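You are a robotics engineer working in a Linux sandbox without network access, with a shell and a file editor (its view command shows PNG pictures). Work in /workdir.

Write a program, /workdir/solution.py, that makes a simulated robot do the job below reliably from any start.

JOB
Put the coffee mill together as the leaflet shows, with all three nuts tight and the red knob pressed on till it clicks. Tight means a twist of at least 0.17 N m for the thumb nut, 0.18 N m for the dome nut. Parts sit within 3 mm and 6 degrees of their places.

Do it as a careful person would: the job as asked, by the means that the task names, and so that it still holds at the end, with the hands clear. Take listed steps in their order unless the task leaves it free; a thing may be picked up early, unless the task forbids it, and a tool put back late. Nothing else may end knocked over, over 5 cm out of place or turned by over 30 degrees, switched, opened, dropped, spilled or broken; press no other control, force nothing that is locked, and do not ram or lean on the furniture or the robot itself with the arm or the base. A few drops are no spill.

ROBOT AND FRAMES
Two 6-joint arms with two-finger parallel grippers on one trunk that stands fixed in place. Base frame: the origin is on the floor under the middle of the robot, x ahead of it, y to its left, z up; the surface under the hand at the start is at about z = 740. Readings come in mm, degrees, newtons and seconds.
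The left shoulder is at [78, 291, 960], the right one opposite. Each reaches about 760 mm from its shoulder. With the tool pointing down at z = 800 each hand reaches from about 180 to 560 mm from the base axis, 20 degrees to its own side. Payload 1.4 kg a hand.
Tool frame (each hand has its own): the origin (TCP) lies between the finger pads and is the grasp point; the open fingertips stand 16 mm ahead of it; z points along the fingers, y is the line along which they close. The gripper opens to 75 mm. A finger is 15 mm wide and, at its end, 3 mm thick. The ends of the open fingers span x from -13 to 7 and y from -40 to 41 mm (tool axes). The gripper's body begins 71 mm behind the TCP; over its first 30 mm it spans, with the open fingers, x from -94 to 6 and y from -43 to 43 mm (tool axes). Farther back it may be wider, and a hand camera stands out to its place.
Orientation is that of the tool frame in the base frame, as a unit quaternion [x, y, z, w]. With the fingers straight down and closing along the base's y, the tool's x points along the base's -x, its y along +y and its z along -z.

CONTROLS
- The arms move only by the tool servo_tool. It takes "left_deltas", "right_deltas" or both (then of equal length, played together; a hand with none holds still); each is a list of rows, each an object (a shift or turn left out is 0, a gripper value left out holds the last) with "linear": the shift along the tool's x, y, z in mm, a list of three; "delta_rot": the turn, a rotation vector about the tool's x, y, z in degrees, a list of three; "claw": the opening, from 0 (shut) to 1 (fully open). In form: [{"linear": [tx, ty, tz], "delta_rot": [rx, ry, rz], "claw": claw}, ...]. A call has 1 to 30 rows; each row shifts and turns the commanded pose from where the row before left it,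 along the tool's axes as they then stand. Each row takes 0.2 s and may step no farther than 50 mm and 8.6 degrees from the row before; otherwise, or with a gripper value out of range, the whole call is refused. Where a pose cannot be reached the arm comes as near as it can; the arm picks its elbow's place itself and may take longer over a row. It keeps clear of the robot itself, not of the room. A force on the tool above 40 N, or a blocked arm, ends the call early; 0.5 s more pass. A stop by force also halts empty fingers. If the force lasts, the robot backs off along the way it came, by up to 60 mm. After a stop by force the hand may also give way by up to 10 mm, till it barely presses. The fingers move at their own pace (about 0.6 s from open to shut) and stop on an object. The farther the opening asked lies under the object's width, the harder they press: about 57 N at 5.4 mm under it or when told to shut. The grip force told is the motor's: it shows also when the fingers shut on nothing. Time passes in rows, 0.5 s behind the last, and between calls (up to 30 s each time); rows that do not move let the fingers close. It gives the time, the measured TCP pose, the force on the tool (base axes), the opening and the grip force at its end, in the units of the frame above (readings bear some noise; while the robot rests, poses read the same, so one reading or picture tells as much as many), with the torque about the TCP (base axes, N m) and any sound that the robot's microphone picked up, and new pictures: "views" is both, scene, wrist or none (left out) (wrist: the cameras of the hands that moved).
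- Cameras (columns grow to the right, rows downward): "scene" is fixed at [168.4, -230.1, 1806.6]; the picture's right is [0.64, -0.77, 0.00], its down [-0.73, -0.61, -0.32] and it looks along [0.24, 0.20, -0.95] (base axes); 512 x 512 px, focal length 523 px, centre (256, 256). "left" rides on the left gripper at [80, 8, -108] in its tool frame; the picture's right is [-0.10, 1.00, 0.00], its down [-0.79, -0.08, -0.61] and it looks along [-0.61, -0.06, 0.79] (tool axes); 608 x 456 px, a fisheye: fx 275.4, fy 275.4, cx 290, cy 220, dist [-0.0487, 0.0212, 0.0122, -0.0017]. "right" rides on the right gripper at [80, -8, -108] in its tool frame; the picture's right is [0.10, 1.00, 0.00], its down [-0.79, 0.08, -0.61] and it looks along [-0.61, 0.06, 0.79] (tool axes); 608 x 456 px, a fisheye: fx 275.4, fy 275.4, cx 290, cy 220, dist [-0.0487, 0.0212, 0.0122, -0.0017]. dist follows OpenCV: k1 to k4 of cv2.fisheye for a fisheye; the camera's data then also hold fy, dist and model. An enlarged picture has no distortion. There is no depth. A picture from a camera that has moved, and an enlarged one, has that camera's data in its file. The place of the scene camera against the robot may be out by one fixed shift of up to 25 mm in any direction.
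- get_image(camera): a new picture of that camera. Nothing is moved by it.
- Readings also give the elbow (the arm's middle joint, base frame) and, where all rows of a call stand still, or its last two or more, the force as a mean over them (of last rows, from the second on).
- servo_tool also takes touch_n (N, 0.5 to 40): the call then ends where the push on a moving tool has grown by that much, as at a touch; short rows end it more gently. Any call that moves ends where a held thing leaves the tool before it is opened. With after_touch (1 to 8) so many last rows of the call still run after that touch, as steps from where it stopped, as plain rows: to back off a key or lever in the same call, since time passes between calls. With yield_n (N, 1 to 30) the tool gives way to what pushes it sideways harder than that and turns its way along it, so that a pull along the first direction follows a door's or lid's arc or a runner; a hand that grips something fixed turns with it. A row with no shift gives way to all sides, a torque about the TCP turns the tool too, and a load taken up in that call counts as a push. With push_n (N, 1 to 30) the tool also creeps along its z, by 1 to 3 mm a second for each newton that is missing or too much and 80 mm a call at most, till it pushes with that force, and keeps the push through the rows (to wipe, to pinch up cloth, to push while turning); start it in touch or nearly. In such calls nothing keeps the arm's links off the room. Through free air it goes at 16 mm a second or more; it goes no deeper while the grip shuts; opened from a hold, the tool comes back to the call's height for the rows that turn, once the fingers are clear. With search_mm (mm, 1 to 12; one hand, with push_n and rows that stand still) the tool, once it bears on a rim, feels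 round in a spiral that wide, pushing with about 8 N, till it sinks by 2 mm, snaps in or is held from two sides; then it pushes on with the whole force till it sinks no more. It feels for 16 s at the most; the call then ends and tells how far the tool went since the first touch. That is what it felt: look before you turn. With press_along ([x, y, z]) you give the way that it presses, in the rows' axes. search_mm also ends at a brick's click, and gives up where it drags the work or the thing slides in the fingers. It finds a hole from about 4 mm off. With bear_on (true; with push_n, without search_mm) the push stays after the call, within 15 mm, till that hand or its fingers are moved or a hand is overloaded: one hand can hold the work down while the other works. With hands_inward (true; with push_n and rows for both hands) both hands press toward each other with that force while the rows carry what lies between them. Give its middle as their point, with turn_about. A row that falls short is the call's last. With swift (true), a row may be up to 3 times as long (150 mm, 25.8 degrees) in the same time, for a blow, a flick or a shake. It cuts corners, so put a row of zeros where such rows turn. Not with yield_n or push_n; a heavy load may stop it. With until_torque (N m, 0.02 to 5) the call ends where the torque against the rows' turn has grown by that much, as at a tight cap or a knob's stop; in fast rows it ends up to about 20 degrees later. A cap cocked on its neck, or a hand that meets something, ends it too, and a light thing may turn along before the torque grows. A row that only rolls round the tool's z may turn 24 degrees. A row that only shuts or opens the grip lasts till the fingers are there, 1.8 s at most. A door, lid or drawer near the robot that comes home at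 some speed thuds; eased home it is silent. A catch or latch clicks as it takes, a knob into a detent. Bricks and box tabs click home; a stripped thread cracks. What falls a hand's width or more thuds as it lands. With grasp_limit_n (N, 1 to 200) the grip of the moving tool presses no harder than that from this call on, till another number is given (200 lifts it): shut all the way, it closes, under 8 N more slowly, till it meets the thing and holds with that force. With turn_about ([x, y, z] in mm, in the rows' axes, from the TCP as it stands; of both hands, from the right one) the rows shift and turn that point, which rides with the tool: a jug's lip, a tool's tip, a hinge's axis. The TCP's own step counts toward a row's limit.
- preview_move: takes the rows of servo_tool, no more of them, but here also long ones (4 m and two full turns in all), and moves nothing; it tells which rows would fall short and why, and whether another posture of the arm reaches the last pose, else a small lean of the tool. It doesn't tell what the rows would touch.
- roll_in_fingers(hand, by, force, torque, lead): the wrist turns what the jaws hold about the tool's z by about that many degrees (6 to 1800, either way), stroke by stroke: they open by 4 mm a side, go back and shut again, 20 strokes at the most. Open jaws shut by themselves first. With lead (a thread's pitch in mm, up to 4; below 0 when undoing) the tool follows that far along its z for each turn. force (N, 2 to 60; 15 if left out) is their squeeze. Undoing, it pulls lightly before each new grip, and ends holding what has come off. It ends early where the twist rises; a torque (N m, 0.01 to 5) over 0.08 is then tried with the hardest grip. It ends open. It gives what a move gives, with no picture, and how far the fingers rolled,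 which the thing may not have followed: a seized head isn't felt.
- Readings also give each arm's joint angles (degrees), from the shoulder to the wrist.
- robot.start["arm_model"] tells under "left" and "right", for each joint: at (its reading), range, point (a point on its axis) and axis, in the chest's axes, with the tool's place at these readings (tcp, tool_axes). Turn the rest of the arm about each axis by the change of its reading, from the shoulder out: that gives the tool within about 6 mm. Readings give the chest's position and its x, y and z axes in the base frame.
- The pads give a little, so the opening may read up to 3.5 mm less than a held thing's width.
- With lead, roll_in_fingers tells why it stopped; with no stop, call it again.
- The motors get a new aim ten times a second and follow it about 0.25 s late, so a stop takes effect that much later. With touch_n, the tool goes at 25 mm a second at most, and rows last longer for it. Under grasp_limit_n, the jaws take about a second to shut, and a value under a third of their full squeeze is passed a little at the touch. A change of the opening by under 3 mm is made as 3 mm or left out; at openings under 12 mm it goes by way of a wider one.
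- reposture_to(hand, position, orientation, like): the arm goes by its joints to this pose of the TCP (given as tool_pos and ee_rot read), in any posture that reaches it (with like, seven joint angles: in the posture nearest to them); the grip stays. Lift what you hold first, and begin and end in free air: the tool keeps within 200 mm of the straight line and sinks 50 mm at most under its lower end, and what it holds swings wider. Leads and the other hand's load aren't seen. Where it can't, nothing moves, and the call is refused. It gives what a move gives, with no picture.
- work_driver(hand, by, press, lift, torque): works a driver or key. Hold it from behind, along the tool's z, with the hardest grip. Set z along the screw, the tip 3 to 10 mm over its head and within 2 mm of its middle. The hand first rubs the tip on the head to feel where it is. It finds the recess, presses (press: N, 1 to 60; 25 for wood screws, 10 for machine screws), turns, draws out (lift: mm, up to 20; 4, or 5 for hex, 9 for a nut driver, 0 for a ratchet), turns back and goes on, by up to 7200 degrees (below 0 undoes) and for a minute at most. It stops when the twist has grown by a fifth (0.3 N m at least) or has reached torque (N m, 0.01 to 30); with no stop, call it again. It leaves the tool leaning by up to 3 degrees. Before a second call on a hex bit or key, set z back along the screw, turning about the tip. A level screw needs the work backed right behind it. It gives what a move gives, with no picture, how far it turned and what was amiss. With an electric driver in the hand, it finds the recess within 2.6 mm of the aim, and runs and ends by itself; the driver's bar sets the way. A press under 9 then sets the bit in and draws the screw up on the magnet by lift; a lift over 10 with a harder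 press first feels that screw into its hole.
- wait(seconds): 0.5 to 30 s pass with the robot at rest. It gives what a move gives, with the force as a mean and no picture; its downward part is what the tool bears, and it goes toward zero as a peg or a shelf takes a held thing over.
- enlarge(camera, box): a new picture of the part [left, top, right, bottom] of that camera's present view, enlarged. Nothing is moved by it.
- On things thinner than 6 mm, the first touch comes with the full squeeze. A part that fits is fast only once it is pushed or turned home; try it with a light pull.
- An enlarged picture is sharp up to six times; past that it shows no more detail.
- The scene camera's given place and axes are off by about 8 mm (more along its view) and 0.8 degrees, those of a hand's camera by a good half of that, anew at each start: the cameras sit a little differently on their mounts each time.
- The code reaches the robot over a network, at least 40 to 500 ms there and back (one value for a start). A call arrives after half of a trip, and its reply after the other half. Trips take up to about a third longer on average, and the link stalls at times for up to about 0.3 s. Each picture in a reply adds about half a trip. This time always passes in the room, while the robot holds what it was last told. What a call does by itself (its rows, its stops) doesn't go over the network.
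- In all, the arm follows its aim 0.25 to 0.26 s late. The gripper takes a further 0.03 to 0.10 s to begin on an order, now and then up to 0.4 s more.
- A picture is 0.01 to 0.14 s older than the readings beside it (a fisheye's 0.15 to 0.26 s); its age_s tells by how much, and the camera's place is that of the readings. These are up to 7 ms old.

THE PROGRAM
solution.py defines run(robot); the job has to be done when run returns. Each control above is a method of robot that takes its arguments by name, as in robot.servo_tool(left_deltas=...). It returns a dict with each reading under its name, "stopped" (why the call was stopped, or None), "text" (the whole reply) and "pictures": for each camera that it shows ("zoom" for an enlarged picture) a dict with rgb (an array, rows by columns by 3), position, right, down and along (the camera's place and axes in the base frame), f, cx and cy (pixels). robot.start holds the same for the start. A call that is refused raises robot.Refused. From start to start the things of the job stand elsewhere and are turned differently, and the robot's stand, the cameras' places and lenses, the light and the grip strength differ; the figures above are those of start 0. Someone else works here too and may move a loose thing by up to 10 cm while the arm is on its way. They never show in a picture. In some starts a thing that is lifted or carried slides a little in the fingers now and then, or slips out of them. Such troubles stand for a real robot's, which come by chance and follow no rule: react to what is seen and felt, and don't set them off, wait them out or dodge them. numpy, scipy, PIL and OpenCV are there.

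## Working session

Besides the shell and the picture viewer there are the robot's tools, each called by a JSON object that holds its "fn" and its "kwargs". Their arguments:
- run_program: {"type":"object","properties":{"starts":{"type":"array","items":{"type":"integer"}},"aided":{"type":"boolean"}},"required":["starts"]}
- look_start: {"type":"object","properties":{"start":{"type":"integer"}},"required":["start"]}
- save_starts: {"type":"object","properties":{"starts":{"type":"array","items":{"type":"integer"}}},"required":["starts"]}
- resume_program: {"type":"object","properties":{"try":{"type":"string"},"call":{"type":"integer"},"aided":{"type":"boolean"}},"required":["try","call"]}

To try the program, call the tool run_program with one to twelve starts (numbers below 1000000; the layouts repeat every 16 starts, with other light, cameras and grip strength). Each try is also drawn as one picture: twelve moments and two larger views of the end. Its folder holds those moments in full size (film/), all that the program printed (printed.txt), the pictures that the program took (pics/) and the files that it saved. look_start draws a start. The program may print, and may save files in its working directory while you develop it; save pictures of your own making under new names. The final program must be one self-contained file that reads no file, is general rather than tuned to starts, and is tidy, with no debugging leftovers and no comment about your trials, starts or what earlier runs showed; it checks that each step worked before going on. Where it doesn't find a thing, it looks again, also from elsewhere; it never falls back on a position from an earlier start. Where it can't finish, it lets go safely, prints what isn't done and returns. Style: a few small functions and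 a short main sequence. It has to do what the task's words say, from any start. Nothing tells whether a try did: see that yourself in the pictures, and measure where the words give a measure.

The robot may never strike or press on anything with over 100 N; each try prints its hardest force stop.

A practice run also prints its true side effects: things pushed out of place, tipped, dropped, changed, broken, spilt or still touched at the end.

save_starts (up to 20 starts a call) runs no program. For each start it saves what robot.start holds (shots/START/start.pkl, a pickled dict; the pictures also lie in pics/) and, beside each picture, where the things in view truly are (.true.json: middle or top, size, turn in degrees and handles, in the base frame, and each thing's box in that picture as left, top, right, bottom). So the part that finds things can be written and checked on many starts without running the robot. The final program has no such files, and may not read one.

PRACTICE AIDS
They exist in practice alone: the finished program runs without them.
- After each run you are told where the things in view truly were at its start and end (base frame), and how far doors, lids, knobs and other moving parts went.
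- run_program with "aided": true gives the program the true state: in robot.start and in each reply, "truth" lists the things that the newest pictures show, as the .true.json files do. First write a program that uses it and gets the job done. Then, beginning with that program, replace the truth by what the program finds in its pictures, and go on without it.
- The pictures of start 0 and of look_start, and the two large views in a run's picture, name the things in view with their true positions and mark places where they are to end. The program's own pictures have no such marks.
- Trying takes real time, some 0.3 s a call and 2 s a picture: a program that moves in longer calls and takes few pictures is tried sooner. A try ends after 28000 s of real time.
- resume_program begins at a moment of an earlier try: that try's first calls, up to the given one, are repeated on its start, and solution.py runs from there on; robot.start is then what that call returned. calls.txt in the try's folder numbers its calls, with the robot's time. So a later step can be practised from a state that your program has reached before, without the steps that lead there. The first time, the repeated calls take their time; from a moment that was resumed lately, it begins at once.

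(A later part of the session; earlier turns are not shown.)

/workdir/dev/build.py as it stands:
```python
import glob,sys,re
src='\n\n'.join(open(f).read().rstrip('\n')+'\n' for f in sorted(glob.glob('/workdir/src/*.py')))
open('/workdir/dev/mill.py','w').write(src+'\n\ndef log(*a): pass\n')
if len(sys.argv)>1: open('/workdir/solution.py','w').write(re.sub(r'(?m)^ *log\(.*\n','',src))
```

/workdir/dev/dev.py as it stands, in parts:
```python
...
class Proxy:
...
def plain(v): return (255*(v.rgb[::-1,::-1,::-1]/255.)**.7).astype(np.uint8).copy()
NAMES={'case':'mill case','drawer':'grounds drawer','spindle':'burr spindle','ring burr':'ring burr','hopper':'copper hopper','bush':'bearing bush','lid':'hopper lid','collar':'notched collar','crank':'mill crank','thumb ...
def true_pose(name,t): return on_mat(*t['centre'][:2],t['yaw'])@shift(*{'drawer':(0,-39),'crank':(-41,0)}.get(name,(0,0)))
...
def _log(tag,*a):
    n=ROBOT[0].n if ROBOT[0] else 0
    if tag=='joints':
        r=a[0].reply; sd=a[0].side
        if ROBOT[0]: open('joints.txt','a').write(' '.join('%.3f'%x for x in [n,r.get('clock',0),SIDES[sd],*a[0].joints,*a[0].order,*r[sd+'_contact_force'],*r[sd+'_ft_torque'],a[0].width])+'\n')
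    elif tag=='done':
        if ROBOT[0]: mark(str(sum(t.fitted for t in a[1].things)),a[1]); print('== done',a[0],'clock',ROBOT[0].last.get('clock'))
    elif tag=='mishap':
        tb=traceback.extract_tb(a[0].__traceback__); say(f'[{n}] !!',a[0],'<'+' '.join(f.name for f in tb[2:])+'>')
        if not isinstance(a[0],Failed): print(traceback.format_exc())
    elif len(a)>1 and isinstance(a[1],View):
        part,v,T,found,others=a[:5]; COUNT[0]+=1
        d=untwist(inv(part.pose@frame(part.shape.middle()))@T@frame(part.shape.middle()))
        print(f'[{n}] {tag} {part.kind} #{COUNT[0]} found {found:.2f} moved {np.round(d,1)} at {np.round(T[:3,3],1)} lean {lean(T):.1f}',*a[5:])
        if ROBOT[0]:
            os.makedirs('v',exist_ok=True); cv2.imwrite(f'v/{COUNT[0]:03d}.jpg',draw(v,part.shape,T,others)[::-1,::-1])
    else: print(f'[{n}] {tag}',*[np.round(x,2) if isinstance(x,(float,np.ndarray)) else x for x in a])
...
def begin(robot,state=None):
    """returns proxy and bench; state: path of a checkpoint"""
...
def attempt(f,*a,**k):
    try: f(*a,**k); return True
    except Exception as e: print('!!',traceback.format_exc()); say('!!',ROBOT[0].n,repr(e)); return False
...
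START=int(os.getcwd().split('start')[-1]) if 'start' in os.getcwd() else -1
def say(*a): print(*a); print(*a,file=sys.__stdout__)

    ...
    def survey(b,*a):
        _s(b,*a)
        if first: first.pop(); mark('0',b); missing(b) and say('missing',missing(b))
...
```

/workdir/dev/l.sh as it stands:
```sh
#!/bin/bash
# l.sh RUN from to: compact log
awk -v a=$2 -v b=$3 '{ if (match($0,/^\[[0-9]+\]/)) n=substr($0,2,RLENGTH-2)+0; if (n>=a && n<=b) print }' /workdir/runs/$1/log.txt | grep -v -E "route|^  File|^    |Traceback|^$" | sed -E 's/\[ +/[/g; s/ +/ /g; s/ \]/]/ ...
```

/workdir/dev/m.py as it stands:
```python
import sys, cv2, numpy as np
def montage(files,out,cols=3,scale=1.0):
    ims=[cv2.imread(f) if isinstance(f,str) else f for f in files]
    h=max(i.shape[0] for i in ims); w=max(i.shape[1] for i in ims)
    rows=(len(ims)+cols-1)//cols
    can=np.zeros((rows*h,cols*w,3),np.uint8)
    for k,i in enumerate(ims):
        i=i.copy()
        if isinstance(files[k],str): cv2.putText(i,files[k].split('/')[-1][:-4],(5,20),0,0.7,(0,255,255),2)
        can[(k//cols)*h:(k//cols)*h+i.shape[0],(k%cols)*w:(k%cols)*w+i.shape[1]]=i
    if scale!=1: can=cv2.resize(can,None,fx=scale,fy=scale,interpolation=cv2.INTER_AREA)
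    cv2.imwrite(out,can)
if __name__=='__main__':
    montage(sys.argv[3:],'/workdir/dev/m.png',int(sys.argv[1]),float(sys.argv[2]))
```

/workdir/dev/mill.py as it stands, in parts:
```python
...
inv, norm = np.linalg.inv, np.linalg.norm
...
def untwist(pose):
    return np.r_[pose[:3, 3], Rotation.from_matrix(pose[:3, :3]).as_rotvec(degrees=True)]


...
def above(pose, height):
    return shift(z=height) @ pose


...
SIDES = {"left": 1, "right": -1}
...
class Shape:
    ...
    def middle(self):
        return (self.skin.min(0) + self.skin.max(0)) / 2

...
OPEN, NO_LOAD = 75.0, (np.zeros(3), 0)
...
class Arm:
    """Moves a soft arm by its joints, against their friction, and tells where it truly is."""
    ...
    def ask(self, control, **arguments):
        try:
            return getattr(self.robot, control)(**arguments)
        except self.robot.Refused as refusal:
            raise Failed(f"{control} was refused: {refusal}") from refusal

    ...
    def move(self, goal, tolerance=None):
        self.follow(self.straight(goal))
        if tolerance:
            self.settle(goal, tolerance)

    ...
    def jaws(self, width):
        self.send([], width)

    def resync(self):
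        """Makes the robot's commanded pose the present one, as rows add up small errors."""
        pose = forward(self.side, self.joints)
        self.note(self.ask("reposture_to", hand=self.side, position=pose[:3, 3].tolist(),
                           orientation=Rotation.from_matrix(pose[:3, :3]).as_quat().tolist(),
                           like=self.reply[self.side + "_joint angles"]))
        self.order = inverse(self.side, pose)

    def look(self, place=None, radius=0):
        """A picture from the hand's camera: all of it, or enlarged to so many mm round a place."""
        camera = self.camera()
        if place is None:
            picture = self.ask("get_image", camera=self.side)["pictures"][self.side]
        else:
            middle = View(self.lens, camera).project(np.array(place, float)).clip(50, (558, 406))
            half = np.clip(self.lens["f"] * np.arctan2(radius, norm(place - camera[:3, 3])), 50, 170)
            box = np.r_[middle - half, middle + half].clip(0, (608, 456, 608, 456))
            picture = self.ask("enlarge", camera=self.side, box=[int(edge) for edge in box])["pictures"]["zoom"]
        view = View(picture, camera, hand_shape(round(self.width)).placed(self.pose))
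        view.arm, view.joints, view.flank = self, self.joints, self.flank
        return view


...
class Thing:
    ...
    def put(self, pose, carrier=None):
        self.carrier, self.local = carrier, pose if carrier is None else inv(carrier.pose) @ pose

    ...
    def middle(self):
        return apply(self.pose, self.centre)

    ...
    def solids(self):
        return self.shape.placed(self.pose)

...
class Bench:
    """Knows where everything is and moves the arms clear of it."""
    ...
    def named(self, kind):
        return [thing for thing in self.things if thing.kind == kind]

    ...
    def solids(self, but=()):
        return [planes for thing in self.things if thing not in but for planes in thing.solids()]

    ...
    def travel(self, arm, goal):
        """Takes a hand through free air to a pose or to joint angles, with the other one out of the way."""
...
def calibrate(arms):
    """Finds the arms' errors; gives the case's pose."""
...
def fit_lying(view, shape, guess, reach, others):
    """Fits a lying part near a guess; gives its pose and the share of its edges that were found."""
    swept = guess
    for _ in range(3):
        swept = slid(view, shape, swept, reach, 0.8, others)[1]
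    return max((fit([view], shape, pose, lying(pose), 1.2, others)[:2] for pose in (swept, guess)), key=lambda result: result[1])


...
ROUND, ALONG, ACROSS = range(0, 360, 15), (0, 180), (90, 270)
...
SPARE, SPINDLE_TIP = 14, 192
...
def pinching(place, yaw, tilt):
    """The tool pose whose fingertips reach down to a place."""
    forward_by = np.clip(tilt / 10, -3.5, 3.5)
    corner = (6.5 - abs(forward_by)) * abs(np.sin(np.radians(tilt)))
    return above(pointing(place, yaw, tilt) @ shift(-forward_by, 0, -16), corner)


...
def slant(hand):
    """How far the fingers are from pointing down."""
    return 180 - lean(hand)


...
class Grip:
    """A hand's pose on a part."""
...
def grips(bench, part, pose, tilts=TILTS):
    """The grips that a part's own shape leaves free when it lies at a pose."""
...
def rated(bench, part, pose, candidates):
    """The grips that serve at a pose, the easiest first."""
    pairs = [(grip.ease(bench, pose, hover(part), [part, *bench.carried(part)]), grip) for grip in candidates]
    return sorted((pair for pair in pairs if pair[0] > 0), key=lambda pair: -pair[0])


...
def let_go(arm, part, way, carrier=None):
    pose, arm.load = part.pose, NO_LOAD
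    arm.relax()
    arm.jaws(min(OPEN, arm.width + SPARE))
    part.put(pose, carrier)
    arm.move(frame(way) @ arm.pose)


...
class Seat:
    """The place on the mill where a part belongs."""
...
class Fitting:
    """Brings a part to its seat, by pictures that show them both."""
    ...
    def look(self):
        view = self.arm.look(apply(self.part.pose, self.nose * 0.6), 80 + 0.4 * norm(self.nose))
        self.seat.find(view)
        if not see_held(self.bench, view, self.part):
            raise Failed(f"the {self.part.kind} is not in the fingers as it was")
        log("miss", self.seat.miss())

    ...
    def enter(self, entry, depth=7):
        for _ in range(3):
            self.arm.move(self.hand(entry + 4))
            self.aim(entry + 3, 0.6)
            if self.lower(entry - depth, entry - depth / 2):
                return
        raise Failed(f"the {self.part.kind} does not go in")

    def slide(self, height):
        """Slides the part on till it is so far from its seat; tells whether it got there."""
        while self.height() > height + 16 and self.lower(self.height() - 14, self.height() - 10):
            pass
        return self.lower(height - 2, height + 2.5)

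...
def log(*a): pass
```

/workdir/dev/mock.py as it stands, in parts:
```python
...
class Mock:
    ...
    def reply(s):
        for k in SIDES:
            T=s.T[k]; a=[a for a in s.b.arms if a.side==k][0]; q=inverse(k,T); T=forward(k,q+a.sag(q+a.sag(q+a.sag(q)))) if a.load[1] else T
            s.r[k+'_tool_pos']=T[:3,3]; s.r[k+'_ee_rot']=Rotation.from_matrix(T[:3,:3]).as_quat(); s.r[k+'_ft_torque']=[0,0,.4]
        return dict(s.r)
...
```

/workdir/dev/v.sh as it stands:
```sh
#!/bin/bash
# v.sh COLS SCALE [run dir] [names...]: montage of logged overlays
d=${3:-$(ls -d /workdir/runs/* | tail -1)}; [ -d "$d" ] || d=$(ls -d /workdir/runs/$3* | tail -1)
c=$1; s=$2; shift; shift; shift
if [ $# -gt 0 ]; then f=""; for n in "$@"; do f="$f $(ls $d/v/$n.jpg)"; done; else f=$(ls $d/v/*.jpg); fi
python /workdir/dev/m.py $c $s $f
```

View /workdir/dev/m.png

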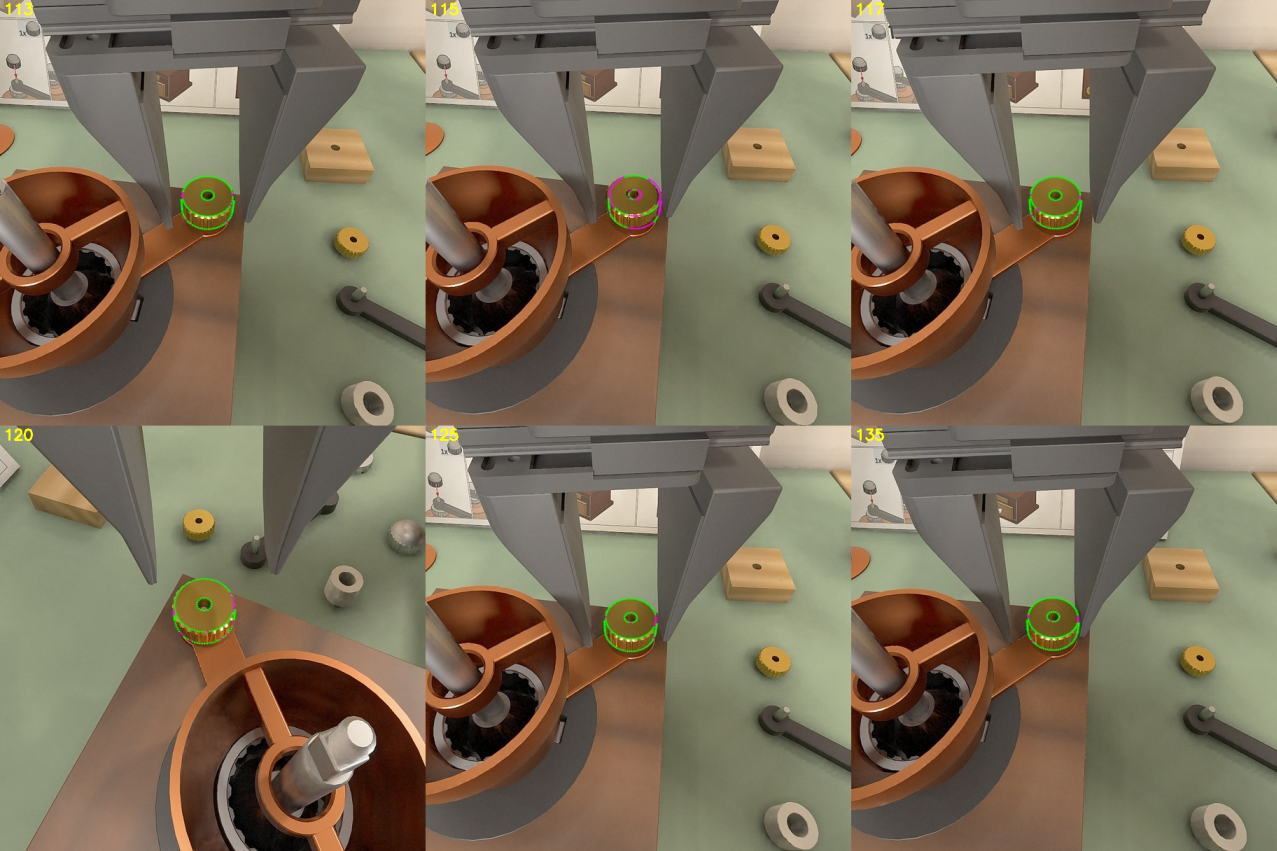

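```bash
cd /workdir/dev; grep -h "SOUND" ../runs/034_start*/log.txt | cut -c1-260 | head -20; W=130 ./l.sh 034_start18 449 552 | grep "refit mill"; ./v.sh 2 1 034_start18 112 114 124 134; cp m.png m1.png;  W=150 ./l.sh 034_start26 985 1224 | grep -v "^mishap"
```

```text
[451] refit mill #108 0.87 d[1 -0.3 0.2 0 -0 -0.2] at [286.6 47.3 739.6] lean 0.3
[461] refit mill #110 0.86 d[-0.8 0.5 -0.3 -0 0.1 0.1] at [287.1 48.2 739.3] lean 0.2
[471] refit mill #112 0.86 d[0.4 0.1 -0.1 0 -0 0.2] at [287.1 47.7 739.3] lean 0.2
[481] refit mill #114 0.69 d[1.3 -0.4 -0.4 0.2 0.1 -0.9] at [287 46.5 738.9] lean 0.4
[491] refit mill #116 0.71 d[-0.7 0.6 -0.2 0.1 0.5 0.9] at [287.8 47.8 738.7] lean 0.6
[507] refit mill #119 0.82 d[-0.7 1.5 0.8 0.3 -0.1 -0.5] at [288.9 50 739.9] lean 0.5
[510] refit mill #121 0.78 d[2 -1.1 0.1 -0 -0.4 0.3] at [287.5 47.6 740] lean 0.5
[512] refit mill #123 0.81 d[-0.5 0.2 -0 0 -0.1 -0.2] at [287.7 48.1 740] lean 0.5
[515] refit mill #124 0.80 d[0.1 -0.2 -0.9 -0.4 0.4 0.3] at [287 48.4 739.1] lean 0.1
[531] refit mill #127 0.86 d[-0.2 -0.1 0.4 0.8 0.8 0.5] at [287.2 50.5 739.7] lean 1.3
[534] refit mill #129 0.86 d[-0 0.3 0.5 -0.1 0 0.1] at [287.4 50.5 740.1] lean 1.3
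[538] refit mill #131 0.89 d[0.5 0.2 -0.6 0.1 -0.1 -0.1] at [287.6 49.8 739.5] lean 1.2
[541] refit mill #132 0.73 d[-0.4 0.7 -1.4 -0.3 -0.1 -0.9] at [288 50.1 738.1] lean 1.0
[551] refit mill #134 0.73 d[0.2 -0.4 -0.1 -0.1 0.1 -0.3] at [287.5 50.1 738] lean 1.1
[985] refit mill #313 0.79 d[-1.7 -2.1 0.3 -0.2 0 0.2] at [376.7 140.8 739.9] lean 0.2
[985] base crank #314 0.60 d[-2.1 13.8 0.1 -0 -0.3 19.9] at [376.8 140.6 912] lean 0.3 [0.38 -0.38 0.05 -0.04 -0.09 -0] 30.92531019322534
[985] nut dome nut #315 0.92 d[0.3 -0.4 0.1 -0 0 0] at [376.6 140.7 923.7] lean 0.2 [0.1 -0.26 0.16 -0.01 0.02 0]
== checkpoint 11 989
== done dome nut clock 2195.8
[992] refit mill #316 0.77 d[0.7 1.6 -0.5 0.5 0.3 -0.2] at [377.6 138.7 739.4] lean 0.4
[992] base crank #317 0.80 d[-4 -16.3 -0.4 0.1 0.4 -25.1] at [376.9 139.1 911.4] lean 0.6 [-0.06 0.53 -0.04 0.07 0.31 -0] 5.832685063547057
[992] crank 5.83 -5.83
[997] refit mill #318 0.75 d[-0.4 -1.4 1.1 -0.1 -0 0.4] at [377.1 140.3 740.5] lean 0.3
[997] base crank #319 0.92 d[0 -0.3 0.4 -0.3 -0.4 -0.1] at [376.4 140.6 912.6] lean 0.1 [0.05 0.19 0.02 -0.23 -0.11 -0] 5.745932027124304
[1015] refit mill #320 0.83 d[2.3 2 -0.9 -0.5 -0.1 -0.2] at [375.9 137.8 739.6] lean 0.2
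[1015] base crank #321 0.85 d[-0.1 -0.3 -0.1 0.2 0.4 -0.5] at [376.2 137 911.8] lean 0.4 [-0.09 0.28 0.15 -0.07 0.26 0] -0.5000769452316458
[1015] crank -0.5 0.5
[1015] fetch knob right 48.0
[1021] locate knob #322 0.84 d[0.7 1.3 -3.9 -0 1.4 0.3] at [509 -237.4 748.6] lean 77.8
[1025] locate knob #323 0.95 d[-0.1 0.3 0.5 -0 0.3 0.1] at [508.6 -237.3 749] lean 77.8
[1034] shut knob 26.2 [-0.16 0.16 -1.22 0.7 -0.23 0.2]
[1036] refit knob #324 0.98 d[-0.4 0.7 0.2 -0.1 -0 -0] at [511.1 -236.1 771.7] lean 77.9
[1039] refit mill #325 0.76 d[-2.1 -1 2.2 0.3 -0.3 0.1] at [377 139.3 741.9] lean 0.2
[1039] base crank #326 0.89 d[0.4 -0.4 -4.1 0.1 5.7 0.4] at [377.8 140.5 914] lean 5.7 [-0.67 -0.36 0.09 0.08 5.94 -0] -0.12468454283514793
[1039] refit knob #327 0.97 d[-0 -0 -0.7 -0 0.1 0] at [308.6 94.4 944.7] lean 0.5
[1039] miss [-2.42 2.76 30.71 -0.08 -5.26 -0.37]
[1048] refit mill #328 0.87 d[0.2 0.8 -0.8 0.3 -0.2 -0.2] at [377.3 138.1 741.1] lean 0.5
[1048] base crank #329 0.87 d[-0.3 0.4 2.1 -0 -3 0.4] at [377.8 139.9 913.1] lean 2.5 [-0.25 -0.22 0.01 0.07 2.9 -0] 0.23364980892394982
[1048] refit knob #330 0.97 d[0 0.4 -0.6 -0.2 0 0] at [306.5 95.6 934] lean 7.6
[1048] miss [0.95 -0.03 16.34 -0.49 5.11 2.7]
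[1052] refit mill #331 0.76 d[0.6 -1.9 -0.2 -0.1 -0.2 -0] at [375.5 139.4 740.9] lean 0.6
[1052] base crank #332 0.89 d[-0.2 0.5 2 0 -3 0.4] at [376.4 140.9 912.8] lean 0.8 [0.2 0.03 -0.07 0.11 -0.08 0] 0.5807368756596953
[1052] refit knob #333 0.96 d[-0 0 -0.1 -0.1 0.1 0] at [307.2 95.9 937.5] lean 2.9
[1052] miss [0.76 1.09 15.52 0.18 3.52 0.12]
[1058] refit mill #334 0.88 d[-0.2 0 0.3 -0 0.1 0.2] at [375.8 139.6 741.2] lean 0.6
[1058] base crank #335 0.89 d[-0.1 -0.2 -0.1 0.1 0.1 0.1] at [376.5 141.1 913.1] lean 0.7 [0.12 -0.26 -0.08 0.22 0.02 -0] 0.7127042512450934
[1058] refit knob #336 0.97 d[-0 -0 0.1 -0 0.1 -0] at [307.4 97.2 942.5] lean 0.9
[1058] miss [0.09 -0.02 20.5 0.44 0.37 -0.16]
[1059] lower 10.4 [2.55 -2.14 11.85 -0.38 -0.24 0.22]
[1060] lower 1 [3.45 -9.43 10.09 -3.06 -0.43 0.52]
[1061] lower 1 [0.51 -3.41 8.27 -0.86 0.61 0.34]
[1062] lower 1 [-0.07 -1.27 -0.31 0.01 0.05 0.37]
[1066] refit mill #337 0.78 d[0 -1.3 0.3 -0 0.1 0] at [375.2 140.8 741.5] lean 0.5
[1066] base crank #338 0.91 d[0.4 -0.9 -4.1 -0.1 5.9 -1.4] at [376.2 142.4 913.6] lean 5.5 [-0.55 -0.18 0.06 0.02 5.89 -0] -0.6340587152032153
[1066] mounted knob #339 0.99 d[1.2 -0.6 -3.3 0 4.2 -1.4] at [305.7 99.6 918.6] lean 3.9 [-0.35 -0.06 4.7 0.15 -1.57 0.37]
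[1071] refit mill #340 0.82 d[-1.4 0.8 -0.6 -0.3 0.1 0.3] at [376.6 141.1 740.9] lean 0.3
[1071] base crank #341 0.62 d[-0.5 -0.6 4.4 0 -6.4 -1] at [377.1 141.2 912.9] lean 0.8 [0.58 -0.08 -0.04 -0 -0.49 -0] -1.6589224715875412
[1071] mounted knob #342 0.58 d[1.4 -0.2 -3.4 0.3 2.4 -0] at [306.2 99.4 923.6] lean 0.4 [0.45 -0.12 1.34 0.46 0.78 0.37]
[1071] !! the knob is not on the mill <assemble mount_knob press_knob approach locate see>
[1078] case case #343 0.95 d[0.6 1.4 -0.3 -0.2 -0 -0.4] at [376.8 139.7 739.7] lean 0.2
[1080] refit mill #344 0.86 d[1.5 0.4 -0.6 0.1 -0.2 0] at [375.6 138.4 739.1] lean 0.2
[1080] base crank #345 0.78 d[0.2 1.1 -1.3 -0.3 1.1 1.8] at [375.7 138.5 910.6] lean 0.6 [0.56 -0.29 -0.53 -0.35 0.63 0] 0.12040909276526268
[1080] mounted knob #346 0.90 d[0.9 -0.1 -4.4 1.2 2 -0] at [306.2 94.8 918.5] lean 1.2 [0.05 0.19 0.31 1.3 0.47 0.38]
[1084] refit mill #347 0.85 d[-2.9 -1.5 1 0.4 0.4 0.4] at [378 141 740.1] lean 0.4
[1084] base crank #348 0.67 d[-0 1.2 -1.2 0.3 2.6 0.7] at [377.1 141.1 912.2] lean 3.4 [0.02 0.45 0.14 0.01 3.2 -0] 0.8152820710230806
[1084] mounted knob #349 0.89 d[-0.3 -0 1.6 -1.3 -2.3 0] at [307.5 96.1 917.4] lean 1.6 [0.48 -0.28 1.92 -0 -1.85 0.38]
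[1088] refit mill #350 0.83 d[0.2 0.7 -1.3 -0 -0.4 -0.1] at [377.9 140.1 738.7] lean 0.4
[1088] base crank #351 0.59 d[-0.2 0.7 -1.6 -0 2.3 1.3] at [378.4 141.3 911] lean 5.4 [-0.63 0.25 0.25 0.07 5.55 -0] 2.1410110818798533
[1088] mounted knob #352 0.62 d[0.6 -0.6 1.3 1.8 2.7 -0] at [309.8 94.8 914.7] lean 6.6 [0.17 -0.32 3.27 1.8 0.85 0.38]
[1098] press 6 [1.5 0.64 8.41 0.58 -0.21 -0.06] [1.0, -3.2, 16.1] 0
[1099] press 10 [2.35 1.6 6.75 0.91 -0.38 -0.08] [0.0, -1.9, 17.4] 0
[1100] press 14 [3.31 1.78 6.39 0.96 -0.62 -0.12] [-0.4, -0.3, 20.5] 0
[1101] press 18 [4.13 1.32 5.34 0.86 -0.8 -0.16] [-1.2, 0.8, 23.2] 0
[1102] press 22 [5.19 -0.33 1.08 0.09 -1.06 -0.18] [-2.6, 0.0, 24.5] 0
[1103] press 26 [5.76 -0.35 0.74 0.06 -1.21 -0.21] [-1.3, -0.2, 28.5] 0
[1104] press 30 [6.56 -0.57 0.21 -0.09 -1.43 -0.25] [-2.5, -0.3, 33.4] 0
[1105] press 34 [7.25 -1.21 -0.37 -0.19 -1.58 -0.25] [-1.1, 0.1, 33.1] 0
[1106] press 38 [8.99 -1.71 -0.51 -0.26 -2.03 -0.3] [-1.6, 0.4, 38.0] 0
[1107] !! the left arm was held up: stopped in row 4 (left hand): the force on the tool passed its limit at 42 N (the readings are from after the stop
[1114] case case #353 0.88 d[2.4 0.8 0.3 0.1 -0.2 -0.5] at [376.2 138 740.3] lean 0.2
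[1118] refit mill #354 0.92 d[-2.5 -1.8 0.6 -0.2 -0 0.4] at [377.2 141 740.8] lean 0.2
[1118] base crank #355 0.71 d[-0.5 2.1 4.1 -0.1 -6.2 3.7] at [377.4 141 912.8] lean 0.8 [0.43 -0.25 -0.03 0.09 -0.62 0] 5.807527439688459
[1118] mounted knob #356 0.58 d[-0.4 1 -2.8 -1.2 -1 0] at [313 90.3 922.7] lean 1.1 [0.06 0.34 0.53 0.57 -0.15 0.38]
[1118] !! the knob is not on the mill <assemble mount_knob press_knob approach locate see>
[1125] case case #357 0.95 d[1.4 1 -0.8 -0.2 0 -0.3] at [376.5 139.6 739.2] lean 0.2
[1127] refit mill #358 0.84 d[0.2 0.3 0.8 -0 -0.2 0.1] at [376.4 139.2 740] lean 0.3
[1127] base crank #359 0.79 d[0.7 0.7 -1.6 -0.4 1.7 0.9] at [376.4 138.5 911.6] lean 1.1 [0.76 -0.28 -0.38 -0.27 1.1 0] 6.727335776066615
[1127] mounted knob #360 0.85 d[-0.1 0.5 -3.2 -0.4 -0.1 0] at [312.4 86.9 918.5] lean 2.0 [0.01 0.19 0.09 1.44 0.75 0.38]
[1131] refit mill #361 0.79 d[-0.2 -0.5 0.4 -0 -0.3 0.1] at [376 139.6 740.3] lean 0.5
[1131] base crank #362 0.72 d[-0.1 0.2 -1.5 0.3 2.1 0.6] at [377 139.6 912] lean 2.9 [0.27 -0.44 -0.36 0.01 3.23 -0] 7.331870656456863
[1131] mounted knob #363 0.92 d[-0.8 -0.2 1.1 -0.5 -2.5 0] at [313.4 87.4 917.2] lean 1.3 [-0.02 -0.17 1.16 0.98 -1.72 0.38]
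[1134] refit mill #364 0.80 d[-1.1 -0.6 -0.1 -0.1 0.2 -0.2] at [376.8 140.9 740.2] lean 0.4
[1134] base crank #365 0.64 d[-0.8 0.2 1.7 -0.1 -2.7 0.4] at [377.5 140.6 911.7] lean 0.7 [0.03 -0.5 -0.49 -0.12 0.56 0] 7.714863397882215
[1134] mounted knob #366 0.38 d[0.6 0.6 3.3 -1.3 1.8 0] at [314.5 88.2 923.7] lean 1.0 [-0.1 0.01 4.43 -0.33 0.08 0.38]
[1134] !! the knob is not on the mill <assemble mount_knob press_knob approach locate see>
[1141] case case #367 0.89 d[1.3 1 -0.5 -0.2 -0.1 0] at [376 139.5 739.5] lean 0.2
[1143] refit mill #368 0.83 d[-2.3 -0.7 0.8 -0.1 0.2 0.2] at [377.8 141.5 740.3] lean 0.2
[1143] base crank #369 0.76 d[0.8 1.3 0.2 -0 0.1 1.3] at [377.3 140.3 912.1] lean 0.8 [0.86 -0.1 -0.23 -0.15 0.65 0] 8.966788000321671
[1143] mounted knob #370 0.79 d[1.3 0.2 -0.8 0.2 2.7 -0] at [315.3 85.9 919.6] lean 1.9 [0.45 0.14 0.4 1.18 0.95 0.39]
[1148] refit mill #371 0.76 d[1.3 4.8 -0 0.2 -0 -0.4] at [379.3 136.5 740.2] lean 0.1
[1148] base crank #372 0.89 d[-0.3 -0.1 -0.3 0.1 0.3 0.3] at [378.7 136.3 912] lean 1.0 [0.51 -0.45 -0.25 -0.08 0.99 0] 9.310534039991692
[1148] mounted knob #373 0.85 d[-1 0.1 -0.1 -1.2 -0.7 -0] at [317 82.6 919.1] lean 1.3 [-0.37 -0.15 0.34 -0.01 0.25 0.39]
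[1152] refit mill #374 0.80 d[1.1 -1.7 0 0.1 -0 0.1] at [377.5 137.3 740.3] lean 0.1
[1152] base crank #375 0.83 d[-0.2 0.1 0.3 0.1 -0.4 0.2] at [376.8 137.5 912] lean 0.6 [0.43 -0.53 -0.22 0.01 0.58 -0] 9.558719153974842
[1152] mounted knob #376 0.90 d[0.2 -0 -0.7 0.3 0.3 0] at [315.5 83.4 919.1] lean 1.2 [-0.3 -0.09 -0.34 0.28 0.57 0.39]
[1161] press 6 [2.72 -1.21 0.63 -0.27 -0.7 -0.01] [3.1, 5.1, 11.6] 0
[1162] press 10 [3.53 -0.68 -1.24 -0.22 -0.55 -0.04] [-4.1, -5.2, 8.1] 0
[1163] press 14 [4.35 -0.43 -1.77 -0.03 -1.28 -0.06] [2.6, 2.4, 18.7] 0
[1164] press 18 [6.4 0.24 -3.16 0.06 -1.51 0.06] [-2.8, -3.5, 16.7] 0
[1165] press 22 [7.93 0.36 -4.1 0.2 -2.01 0.13] [-1.9, -2.2, 19.9] 0
[1166] press 26 [9.68 0.78 -9.11 0.43 -2.8 0.14] [-0.8, -2.7, 22.7] 0
[1167] press 30 [12.97 1.34 -11.84 0.62 -3.41 0.24] [-1.1, -0.5, 27.4] 0
[1168] !! the right arm was held up: stopped in row 5 (right hand): the force on the tool passed its limit at 40 N (the readings are from after the st
[1176] case case #377 0.92 d[-2.2 -3.5 0.4 -0.5 0.1 0.4] at [377.4 141.8 740.4] lean 0.5
[1181] refit mill #378 0.77 d[1.6 1 -0.9 0.4 -0 -0.2] at [376.8 139.7 739.6] lean 0.1
[1181] base crank #379 0.79 d[-0.1 3.3 -0.1 -0.1 0.1 3.9] at [376.4 139.3 911.3] lean 0.8 [0.36 -0.07 -0.27 -0.05 0.7 0] 13.496188149276579
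[1181] mounted knob #380 0.85 d[-0.2 -0.1 0.3 0.6 -0.5 0] at [319.3 80.8 918.4] lean 1.2 [-0.32 0.04 -0.06 0.89 0.09 0.39]
[1185] refit mill #381 0.77 d[-1.1 -0.3 -0.3 0.2 0.1 0.1] at [377.8 140.5 739.3] lean 0.2
[1185] base crank #382 0.73 d[0.1 2 -0.5 0 0.8 2.3] at [377.1 140 911.1] lean 1.6 [0.38 0.25 -0.2 0.01 1.46 -0] 15.828446026771529
[1185] mounted knob #383 0.91 d[0.2 0.2 0.4 -0.2 0.1 0] at [322.4 78.9 917.4] lean 2.0 [-0.15 0.19 0.36 0.65 0.21 0.39]
[1195] press 6 [1.7 3.05 2.67 0.39 -0.4 -0.28] [0.5, -1.0, 9.2] 0
[1196] press 10 [1.88 2.68 1.39 1.24 -0.48 0.03] [-2.3, 3.1, 11.4] 0
[1197] press 14 [2.64 2.53 1.2 0.32 -0.64 -0.02] [2.1, -2.4, 17.9] 0
[1198] press 18 [3.36 2.05 -0.25 0.78 -0.84 -0.07] [-3.2, 3.0, 19.7] 0
[1199] press 22 [4.01 0.26 -1.72 -0.57 -0.98 -0.11] [0.7, -0.9, 24.3] 0
[1200] press 26 [4.64 -1.28 -6.05 -0.5 -1.13 -0.13] [-3.0, 2.9, 25.9] 0
[1201] press 30 [5.01 -2.4 -6.27 -0.79 -1.23 -0.15] [-2.0, 2.5, 28.4] 0
[1202] press 34 [5.49 -3.69 -6.73 -1.2 -1.35 -0.18] [-1.0, 1.3, 30.9] 0
[1203] press 38 [8.45 -4.81 -7.62 -1.55 -2.11 -0.34] [-2.4, 2.4, 35.8] 0
[1204] press 42 [68.97 -29.35 -18.42 -7.5 -16.31 -2.14] [-4.9, -4.2, 32.6] 0
[1208] refit mill #384 0.09 d[8.9 9.5 17.6 -0.5 -1.4 -0.1] at [373.4 127.3 756.9] lean 1.3
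[1208] !! the case is not where it was <assemble mount_knob watch see find see_mill>
[1218] case case #385 0.37 d[42.9 -3 26.6 -2.4 -2 3.7] at [249.8 152.7 742.3] lean 4.5
[1218] !! the case was not <find_case>
Stopped, as it went wrong too often Not done: knob, last check.
['Stopped, as it went wrong too often Not done: knob, last check.\n'] cpu 367
```

View /workdir/dev/m1.png

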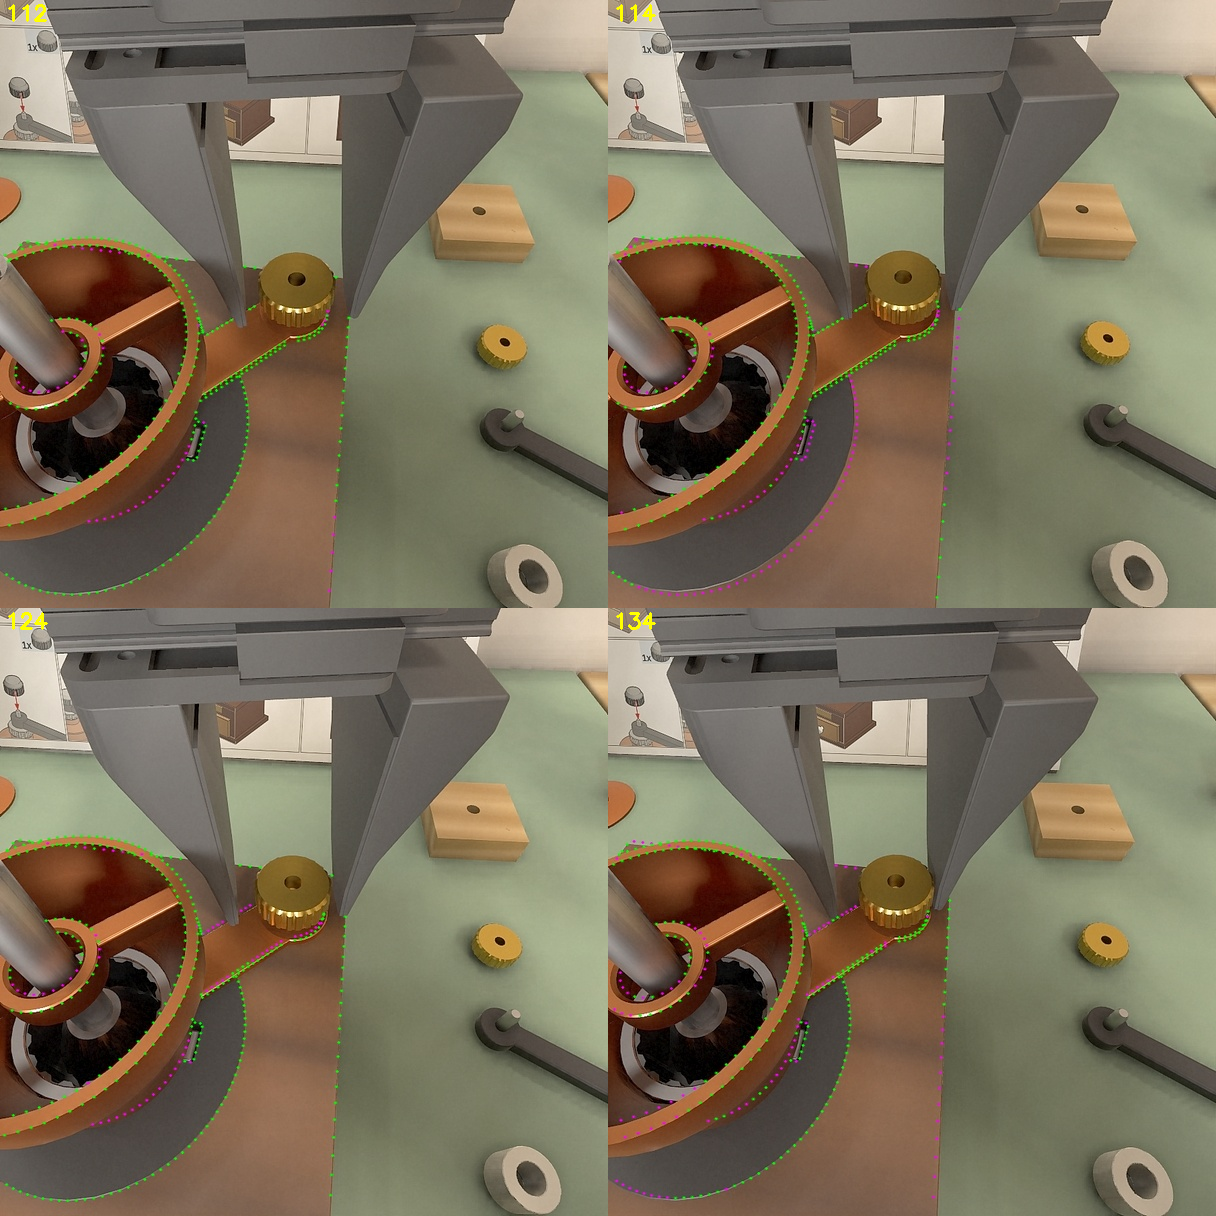

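```bash
cd /workdir/dev; ./v.sh 4 0.55 034_start26 326 336 339 341 346 352 373 383; cp m.png m1.png; W=150 ./l.sh 034_start28 1172 1430 | grep -v "^mishap\|refit mill\|inspected"; cat ../runs/034_start28/printed.txt | head -5; ls ../runs/034_start28
```

```text
== checkpoint 11 1175
== done dome nut clock 2834.5
[1178] base crank #328 0.79 d[-0.2 -0.7 4.5 -0.1 -6.4 -1.9] at [287.7 48.2 912.6] lean 0.5 [0.45 0.68 -0.05 -0.13 0.32 0] 176.3319674107441
[1178] crank 176.33 -176.33
[1183] base crank #330 0.81 d[-0.5 -0.5 0.1 0.2 -0.1 0.3] at [290.2 48.4 911.9] lean 0.4 [0.02 0.04 -0.04 0.08 0.21 -0] 176.61218006805217
[1201] base crank #332 0.90 d[-0.5 -0.4 -0.3 0 0.6 0] at [288.4 47.8 912] lean 0.8 [-0.6 -0.39 0.14 0.11 0.84 -0] 0.03291923160741151
[1201] crank 0.03 -0.03
[1201] carry knob right 48.0 48.0 [352.52 217.87 749.49] 77.97
[1207] locate knob #333 0.87 d[-0.4 -3 2.7 0.6 0.1 0] at [426 -268.4 747.2] lean 78.6
[1211] locate knob #334 0.88 d[-1 0.7 -0.3 0.1 -0.2 -0] at [425.7 -269.4 747.8] lean 78.7
[1216] shut knob 26.3 [0.29 0.15 -0.84 0.65 0.06 -0.05]
[1218] refit knob #335 0.88 d[0.2 1.3 -0.3 0.1 -0.1 -0] at [429.1 -269 772.6] lean 77.8
[1221] refit knob #336 0.90 d[-0 0 -0.1 0.1 -0 -0] at [352.5 216.8 773.5] lean 78.5
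[1227] locate knob #337 0.81 d[-0.1 -1.1 -2 0.5 0.8 0.2] at [350.8 217.4 748.2] lean 78.4
[1227] carry knob left 24.0 54.44 [350 217.5 740] 0.0
[1233] locate knob #338 0.84 d[-0.4 1.5 -3 -0.1 0.2 0] at [347.7 216.5 749] lean 78.3
[1237] locate knob #339 0.82 d[-0.5 1 -0.7 0 0.4 0.1] at [346.9 215.8 749.8] lean 78.4
[1242] shut knob 26.3 [0.88 0.17 0.19 -0.06 -0.22 -0.04]
[1244] refit knob #340 0.86 d[0.4 -0.6 1.2 -0.1 -0.6 0] at [348 216.6 768.2] lean 78.4
[1247] refit knob #341 0.87 d[-0 -0.2 -0 -0.1 -0.1 -0] at [344.7 220.8 759.9] lean 1.3
[1254] locate knob #342 0.86 d[-1.8 0.2 -0.7 0.1 -0.1 0] at [350 215.7 739.3] lean 0.1
[1254] fetch knob left 0.0
[1259] locate knob #343 0.86 d[1.1 3.1 0.1 -0.3 0.3 -0] at [346.9 216.3 739.4] lean 0.3
[1262] locate knob #344 0.80 d[-0.8 -0.2 -0.2 -0 0.1 -0.2] at [347.2 215.6 739.3] lean 0.4
[1263] shut knob 26.1 [0.22 -0.03 -1.04 0.28 0.34 -0.12]
[1265] refit knob #345 0.94 d[0.2 0.1 0.5 -0.1 0.3 -0] at [350.1 214.4 761] lean 1.1
[1267] base crank #347 0.89 d[-0.2 0.8 0.8 0.2 -1.3 0.5] at [288.7 49.2 911.9] lean 0.8 [-0.48 0.13 0.05 0.33 -0.43 0] 0.5064478707731992
[1267] refit knob #348 0.88 d[-0 0.1 -0.1 0.1 0.2 -0] at [296.5 128.4 948.1] lean 1.7
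[1267] miss [-1.76 0.85 26.99 1.01 2.18 -0.33]
[1274] base crank #350 0.89 d[0.3 0.3 -0.1 -0.1 -0.1 0.1] at [288.1 48.3 912.4] lean 0.9 [-0.13 0.35 -0.12 0.25 -0.51 0] 0.6473656508473907
[1274] refit knob #351 0.89 d[0.2 -0 0.2 0.1 -0.3 -0] at [296.3 130.3 941.8] lean 1.1
[1274] miss [0.4 -0.83 20.01 0.29 -0.07 -0.44]
[1276] base crank #353 0.89 d[-0.1 -0.2 -0 -0 0 -0.2] at [287.9 48.2 912.4] lean 0.9 [-0.28 0.25 -0.13 0.23 -0.47 0] 0.4700564291951945
[1276] refit knob #354 0.90 d[0.1 -0 0.1 -0.1 -0.2 -0] at [295.7 129.5 941.9] lean 1.3
[1276] miss [0.15 -0.02 20.14 0.29 -0.37 1.06]
[1277] lower 10.4 [-0.04 -0.58 10.4 0.09 -0.05 -0.05]
[1278] lower 1 [-0.68 -0.62 3 0.04 0.02 0.09]
[1282] base crank #356 0.86 d[0.9 -0.4 -0.6 0.1 1.1 -0.1] at [287.6 49 912.1] lean 0.6 [0.43 -0.04 0.01 0.29 0.6 -0] 0.38524435695900483
[1282] mounted knob #357 0.85 d[1.3 -0.2 -4.4 -0.2 1 -0.1] at [295.6 130.5 919.8] lean 0.3 [-0.26 -0.13 -0.03 -0.75 0.17 0.09]
[1286] base crank #359 0.83 d[-0.2 0.6 -0.1 -0.2 -0.1 0.5] at [289.2 50.1 911.5] lean 0.5 [0.26 0.18 -0.09 0.09 0.55 -0] 0.8516990916600425
[1286] mounted knob #360 0.88 d[0.6 -0.3 1.5 0.6 0.5 0] at [296.3 132.2 920.5] lean 1.1 [0.18 -0.19 1.46 -0.12 0.72 0.09]
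[1289] base crank #362 0.73 d[-0.2 -0 -0.1 -0.1 0.2 0.2] at [288 48.5 911.6] lean 0.9 [0.06 -0.05 -0.04 -0.01 0.77 0] 1.0869537641671596
[1289] mounted knob #363 0.84 d[-0.3 -0.4 0.5 0.5 -0.3 0] at [295.5 130.5 920.5] lean 1.5 [-0.06 -0.43 1.93 0.37 0.44 0.09]
[1298] press 6 [2.72 -1.35 1.76 -0.22 -0.22 -0.2] [-1.3, 1.4, 5.8] 0
[1299] press 10 [3.75 -1.39 0.09 0.01 -0.89 -0.15] [-0.1, -0.2, 11.3] 0
[1300] press 14 [4.17 -0.89 -0.6 -0.06 -0.66 0.1] [-2.5, 2.2, 12.8] 0
[1301] press 18 [4.98 -0.39 -1.03 0.18 -1.08 0.1] [-0.9, 0.5, 17.6] 0
[1302] press 22 [5.94 0.28 -1.93 0.29 -1.24 0.28] [1.2, -0.6, 20.3] 0
[1303] press 26 [8.09 1.37 -5.02 0.74 -2.06 0.28] [-0.1, 0.5, 22.1] 0
[1304] press 30 [10.61 2.94 -6.4 1.06 -2.77 0.4] [1.4, -0.3, 24.5] 0
[1305] press 34 [18.73 0.31 -7.97 0.25 -4.63 0.52] [2.4, 0.9, 29.1] 0
[1306] press 38 [29.21 0.25 -9.65 0 -6.97 0.63] [2.0, 1.6, 33.0] 0
[1307] press 42 [108.18 35.93 -34.97 9.19 -26.22 0.73] [1.6, 5.8, 11.7] 0
[1310] !! the case is not where it was <assemble mount_knob watch see find see_mill>
[1320] case case #365 0.82 d[0.9 -3.6 0.9 -1.1 0.1 0.6] at [309.9 30.5 740.6] lean 0.8
[1324] base crank #367 0.49 d[-11.8 29.4 -1.9 -1.6 2.1 45.9] at [306.6 29.7 912.2] lean 3.3 [0.1 -0.35 -0.12 -0.12 3.06 0] 46.99172091248102
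[1324] mounted knob #368 0.28 d[-0.3 0.4 3.4 -0 -0.9 0] at [234.6 70.2 921] lean 3.1 [-0.11 -0.08 5.35 0.34 -0.42 0.09]
[1324] !! the knob is not on the mill <assemble mount_knob press_knob approach locate see>
[1331] case case #369 0.88 d[0.3 0.9 -0.1 -0 0.6 -0.1] at [306.5 28.8 739.9] lean 0.6
[1333] base crank #371 0.48 d[-2.5 -14.2 -2.5 1.8 3.3 -20] at [305.2 30.5 911.7] lean 6.2 [-0.38 -0.43 -0.09 0.03 6.34 -0] 26.92581719407375
[1333] mounted knob #372 0.40 d[0.1 1.4 11 -1.8 0.1 -0] at [250.6 93.9 923.8] lean 6.1 [0.06 0.32 12.98 -1.44 0.51 0.09]
[1429] !! the knob was not <assemble next_part>
[100] !! the right arm was held up: stopped in row 6 (right hand): the held thing left the tool; the commanded pose is now the measured one <assemble insert_drawer stand_case carry set_down travel follow send>
[609] !! the right arm was held up: stopped in row 7 (right hand): the held thing left the tool; the commanded pose is now the measured one <assemble screw_thumb_nut finish tighten turn_to follow send>
[642] !! the right arm was held up: stopped in row 12 (right hand): the held thing left the tool; the commanded pose is now the measured one <assemble screw_thumb_nut finish run_down turn_to follow send>
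[1089] !! the crank is not to be seen <assemble screw_dome_nut finish see_nut find see_spindle see_crank>
[1114] !! the right arm was held up: stopped in row 4 (right hand): the held thing left the tool; the commanded pose is now the measured one <assemble screw_dome_nut turn_crank follow send>
0.pkl
1.pkl
10.pkl
11.pkl
2.pkl
3.pkl
4.pkl
5.pkl
6.pkl
7.pkl
8.pkl
9.pkl
calls.txt
film
film.png
joints.txt
log.txt
pics
printed.txt
solution.py
v
```

View /workdir/dev/m1.png

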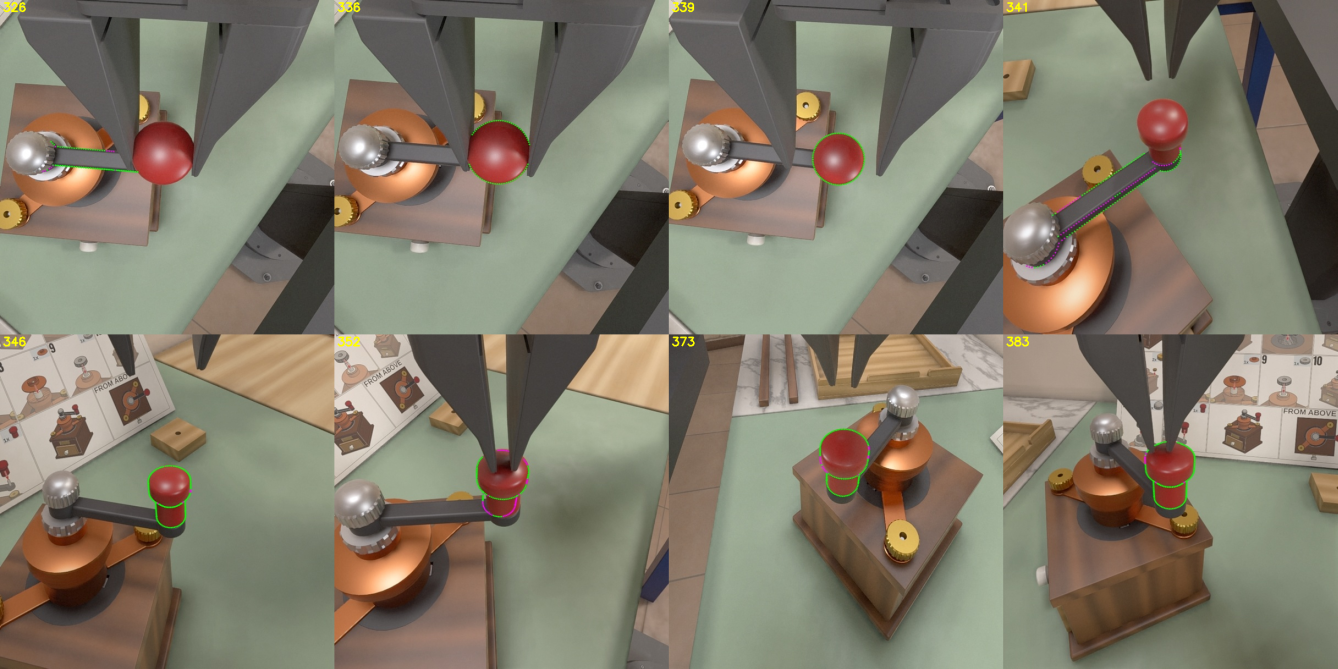

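```bash
cd /workdir; python - <<'E'
import json,glob
f=sorted(glob.glob('shots/*/pics/*.true.json'))[0]; print(open(f).read()[:600])
E
cat > solution.py <<'E'
import sys; sys.path.insert(0,'/workdir/dev')
from dev import *
def run(robot):
    robot,_=begin(robot)
    attempt(main,robot)
def main(robot):
    arms=[Arm(robot,s) for s in SIDES]; keys=set()
    _note=Arm.note
    def note(s,r):
        _note(s,r)
        new=set(r)-keys
        if new or LOUD: print(f'[{robot.n}] TEXT',sorted(new), r['text'].replace('\n',' | ') if new else r['text'][:100].replace('\n',' | ')+' ... '+r['text'][-120:].replace('\n',' | '))
        keys.update(r)
    Arm.note=note
    b=Bench(arms,calibrate(arms)); survey(b)
    crank,knob=b.named('crank')[0],b.named('knob')[0]
    def find(s,view):
        pose,found=fit_lying(view,crank.shape,crank.pose,5,b.solids([crank])); log('crank',found,pose[:3,3])
        if found>.5: crank.put(pose)
    Seat.find=find
    def truth(tag):
        r=arm.ask('get_image',camera=arm.side)
        say(tag,[(t['name'],t['centre']) for t in r.get('truth') or [] if t['name'] in('mill crank','crank knob')],arm.reply[arm.side+'_contact_force'],arm.clicks)
    f=Fitting(b,knob,ROUND,(82,0),lambda g:slant(g.pose)<30); arm=f.arm
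    LOUD.append(1)
    f.enter(17.4); truth('entered')
    if START%2: f.slide(3); truth('slid')
    let_go(arm,knob,(0,0,25),crank); truth('let go')
    knob.put(knob.seat.pose(),crank)
    tips=[Grip(a,pinching((0,0,35.5),yaw,tilt),7-SPARE) for a,yaw,tilt in product(b.arms,ROUND,(0,10,20))]
    grip=rated(b,knob,knob.pose,tips)[0][1]; arm=grip.arm
    arm.jaws(7); b.travel(arm,above(knob.pose@grip.pose,40)); arm.resync(); find(0,arm.look(knob.middle(),90))
    arm.move(above(knob.pose@grip.pose,10),1)
    for force in range(0,37,3):
        arm.load=((0,0,16),-force); arm.move(knob.seat.pose()@grip.pose)
        truth('press %d %s'%(force,np.round(untwist(inv(knob.seat.pose())@arm.pose@inv(grip.pose))[:3],1)))
    arm.load=NO_LOAD; arm.move(above(arm.pose,30)); truth('off')
    grip=rated(b,knob,knob.pose,grips(b,knob,knob.pose))[0][1]; arm=grip.arm
    arm.jaws(grip.opening); b.travel(arm,above(knob.pose@grip.pose,40)); arm.move(knob.pose@grip.pose,1.5); arm.jaws(0); arm.move(above(arm.pose,25)); truth('lifted')
LOUD=[]
E
```

```text
{"time_s": 0.0, "things": [{"name": "mill case", "centre": [481.0, 15.0, 796.0], "size": [140.0, 140.0, 112.0], "yaw": -86.0, "tilt": 0, "foot_top_z": [740.0, 852.0], "box": [151, 177, 263, 284]}, {"name": "grounds drawer", "centre": [298.0, 193.0, 763.0], "size": [96.0, 132.0, 46.0], "yaw": -95.0, "tilt": 0, "foot_top_z": [740.0, 786.0], "box": [282, 60, 371, 163]}, {"name": "burr spindle", "centre": [571.0, -260.0, 797.0], "size": [31.0, 31.0, 113.0], "yaw": 163.0, "tilt": 0, "foot_top_z": [740.0, 853.0], "box": [96, 245, 127, 288]}, {"name": "ring burr", "centre": [537.0, 178.0, 751.0], "si
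```

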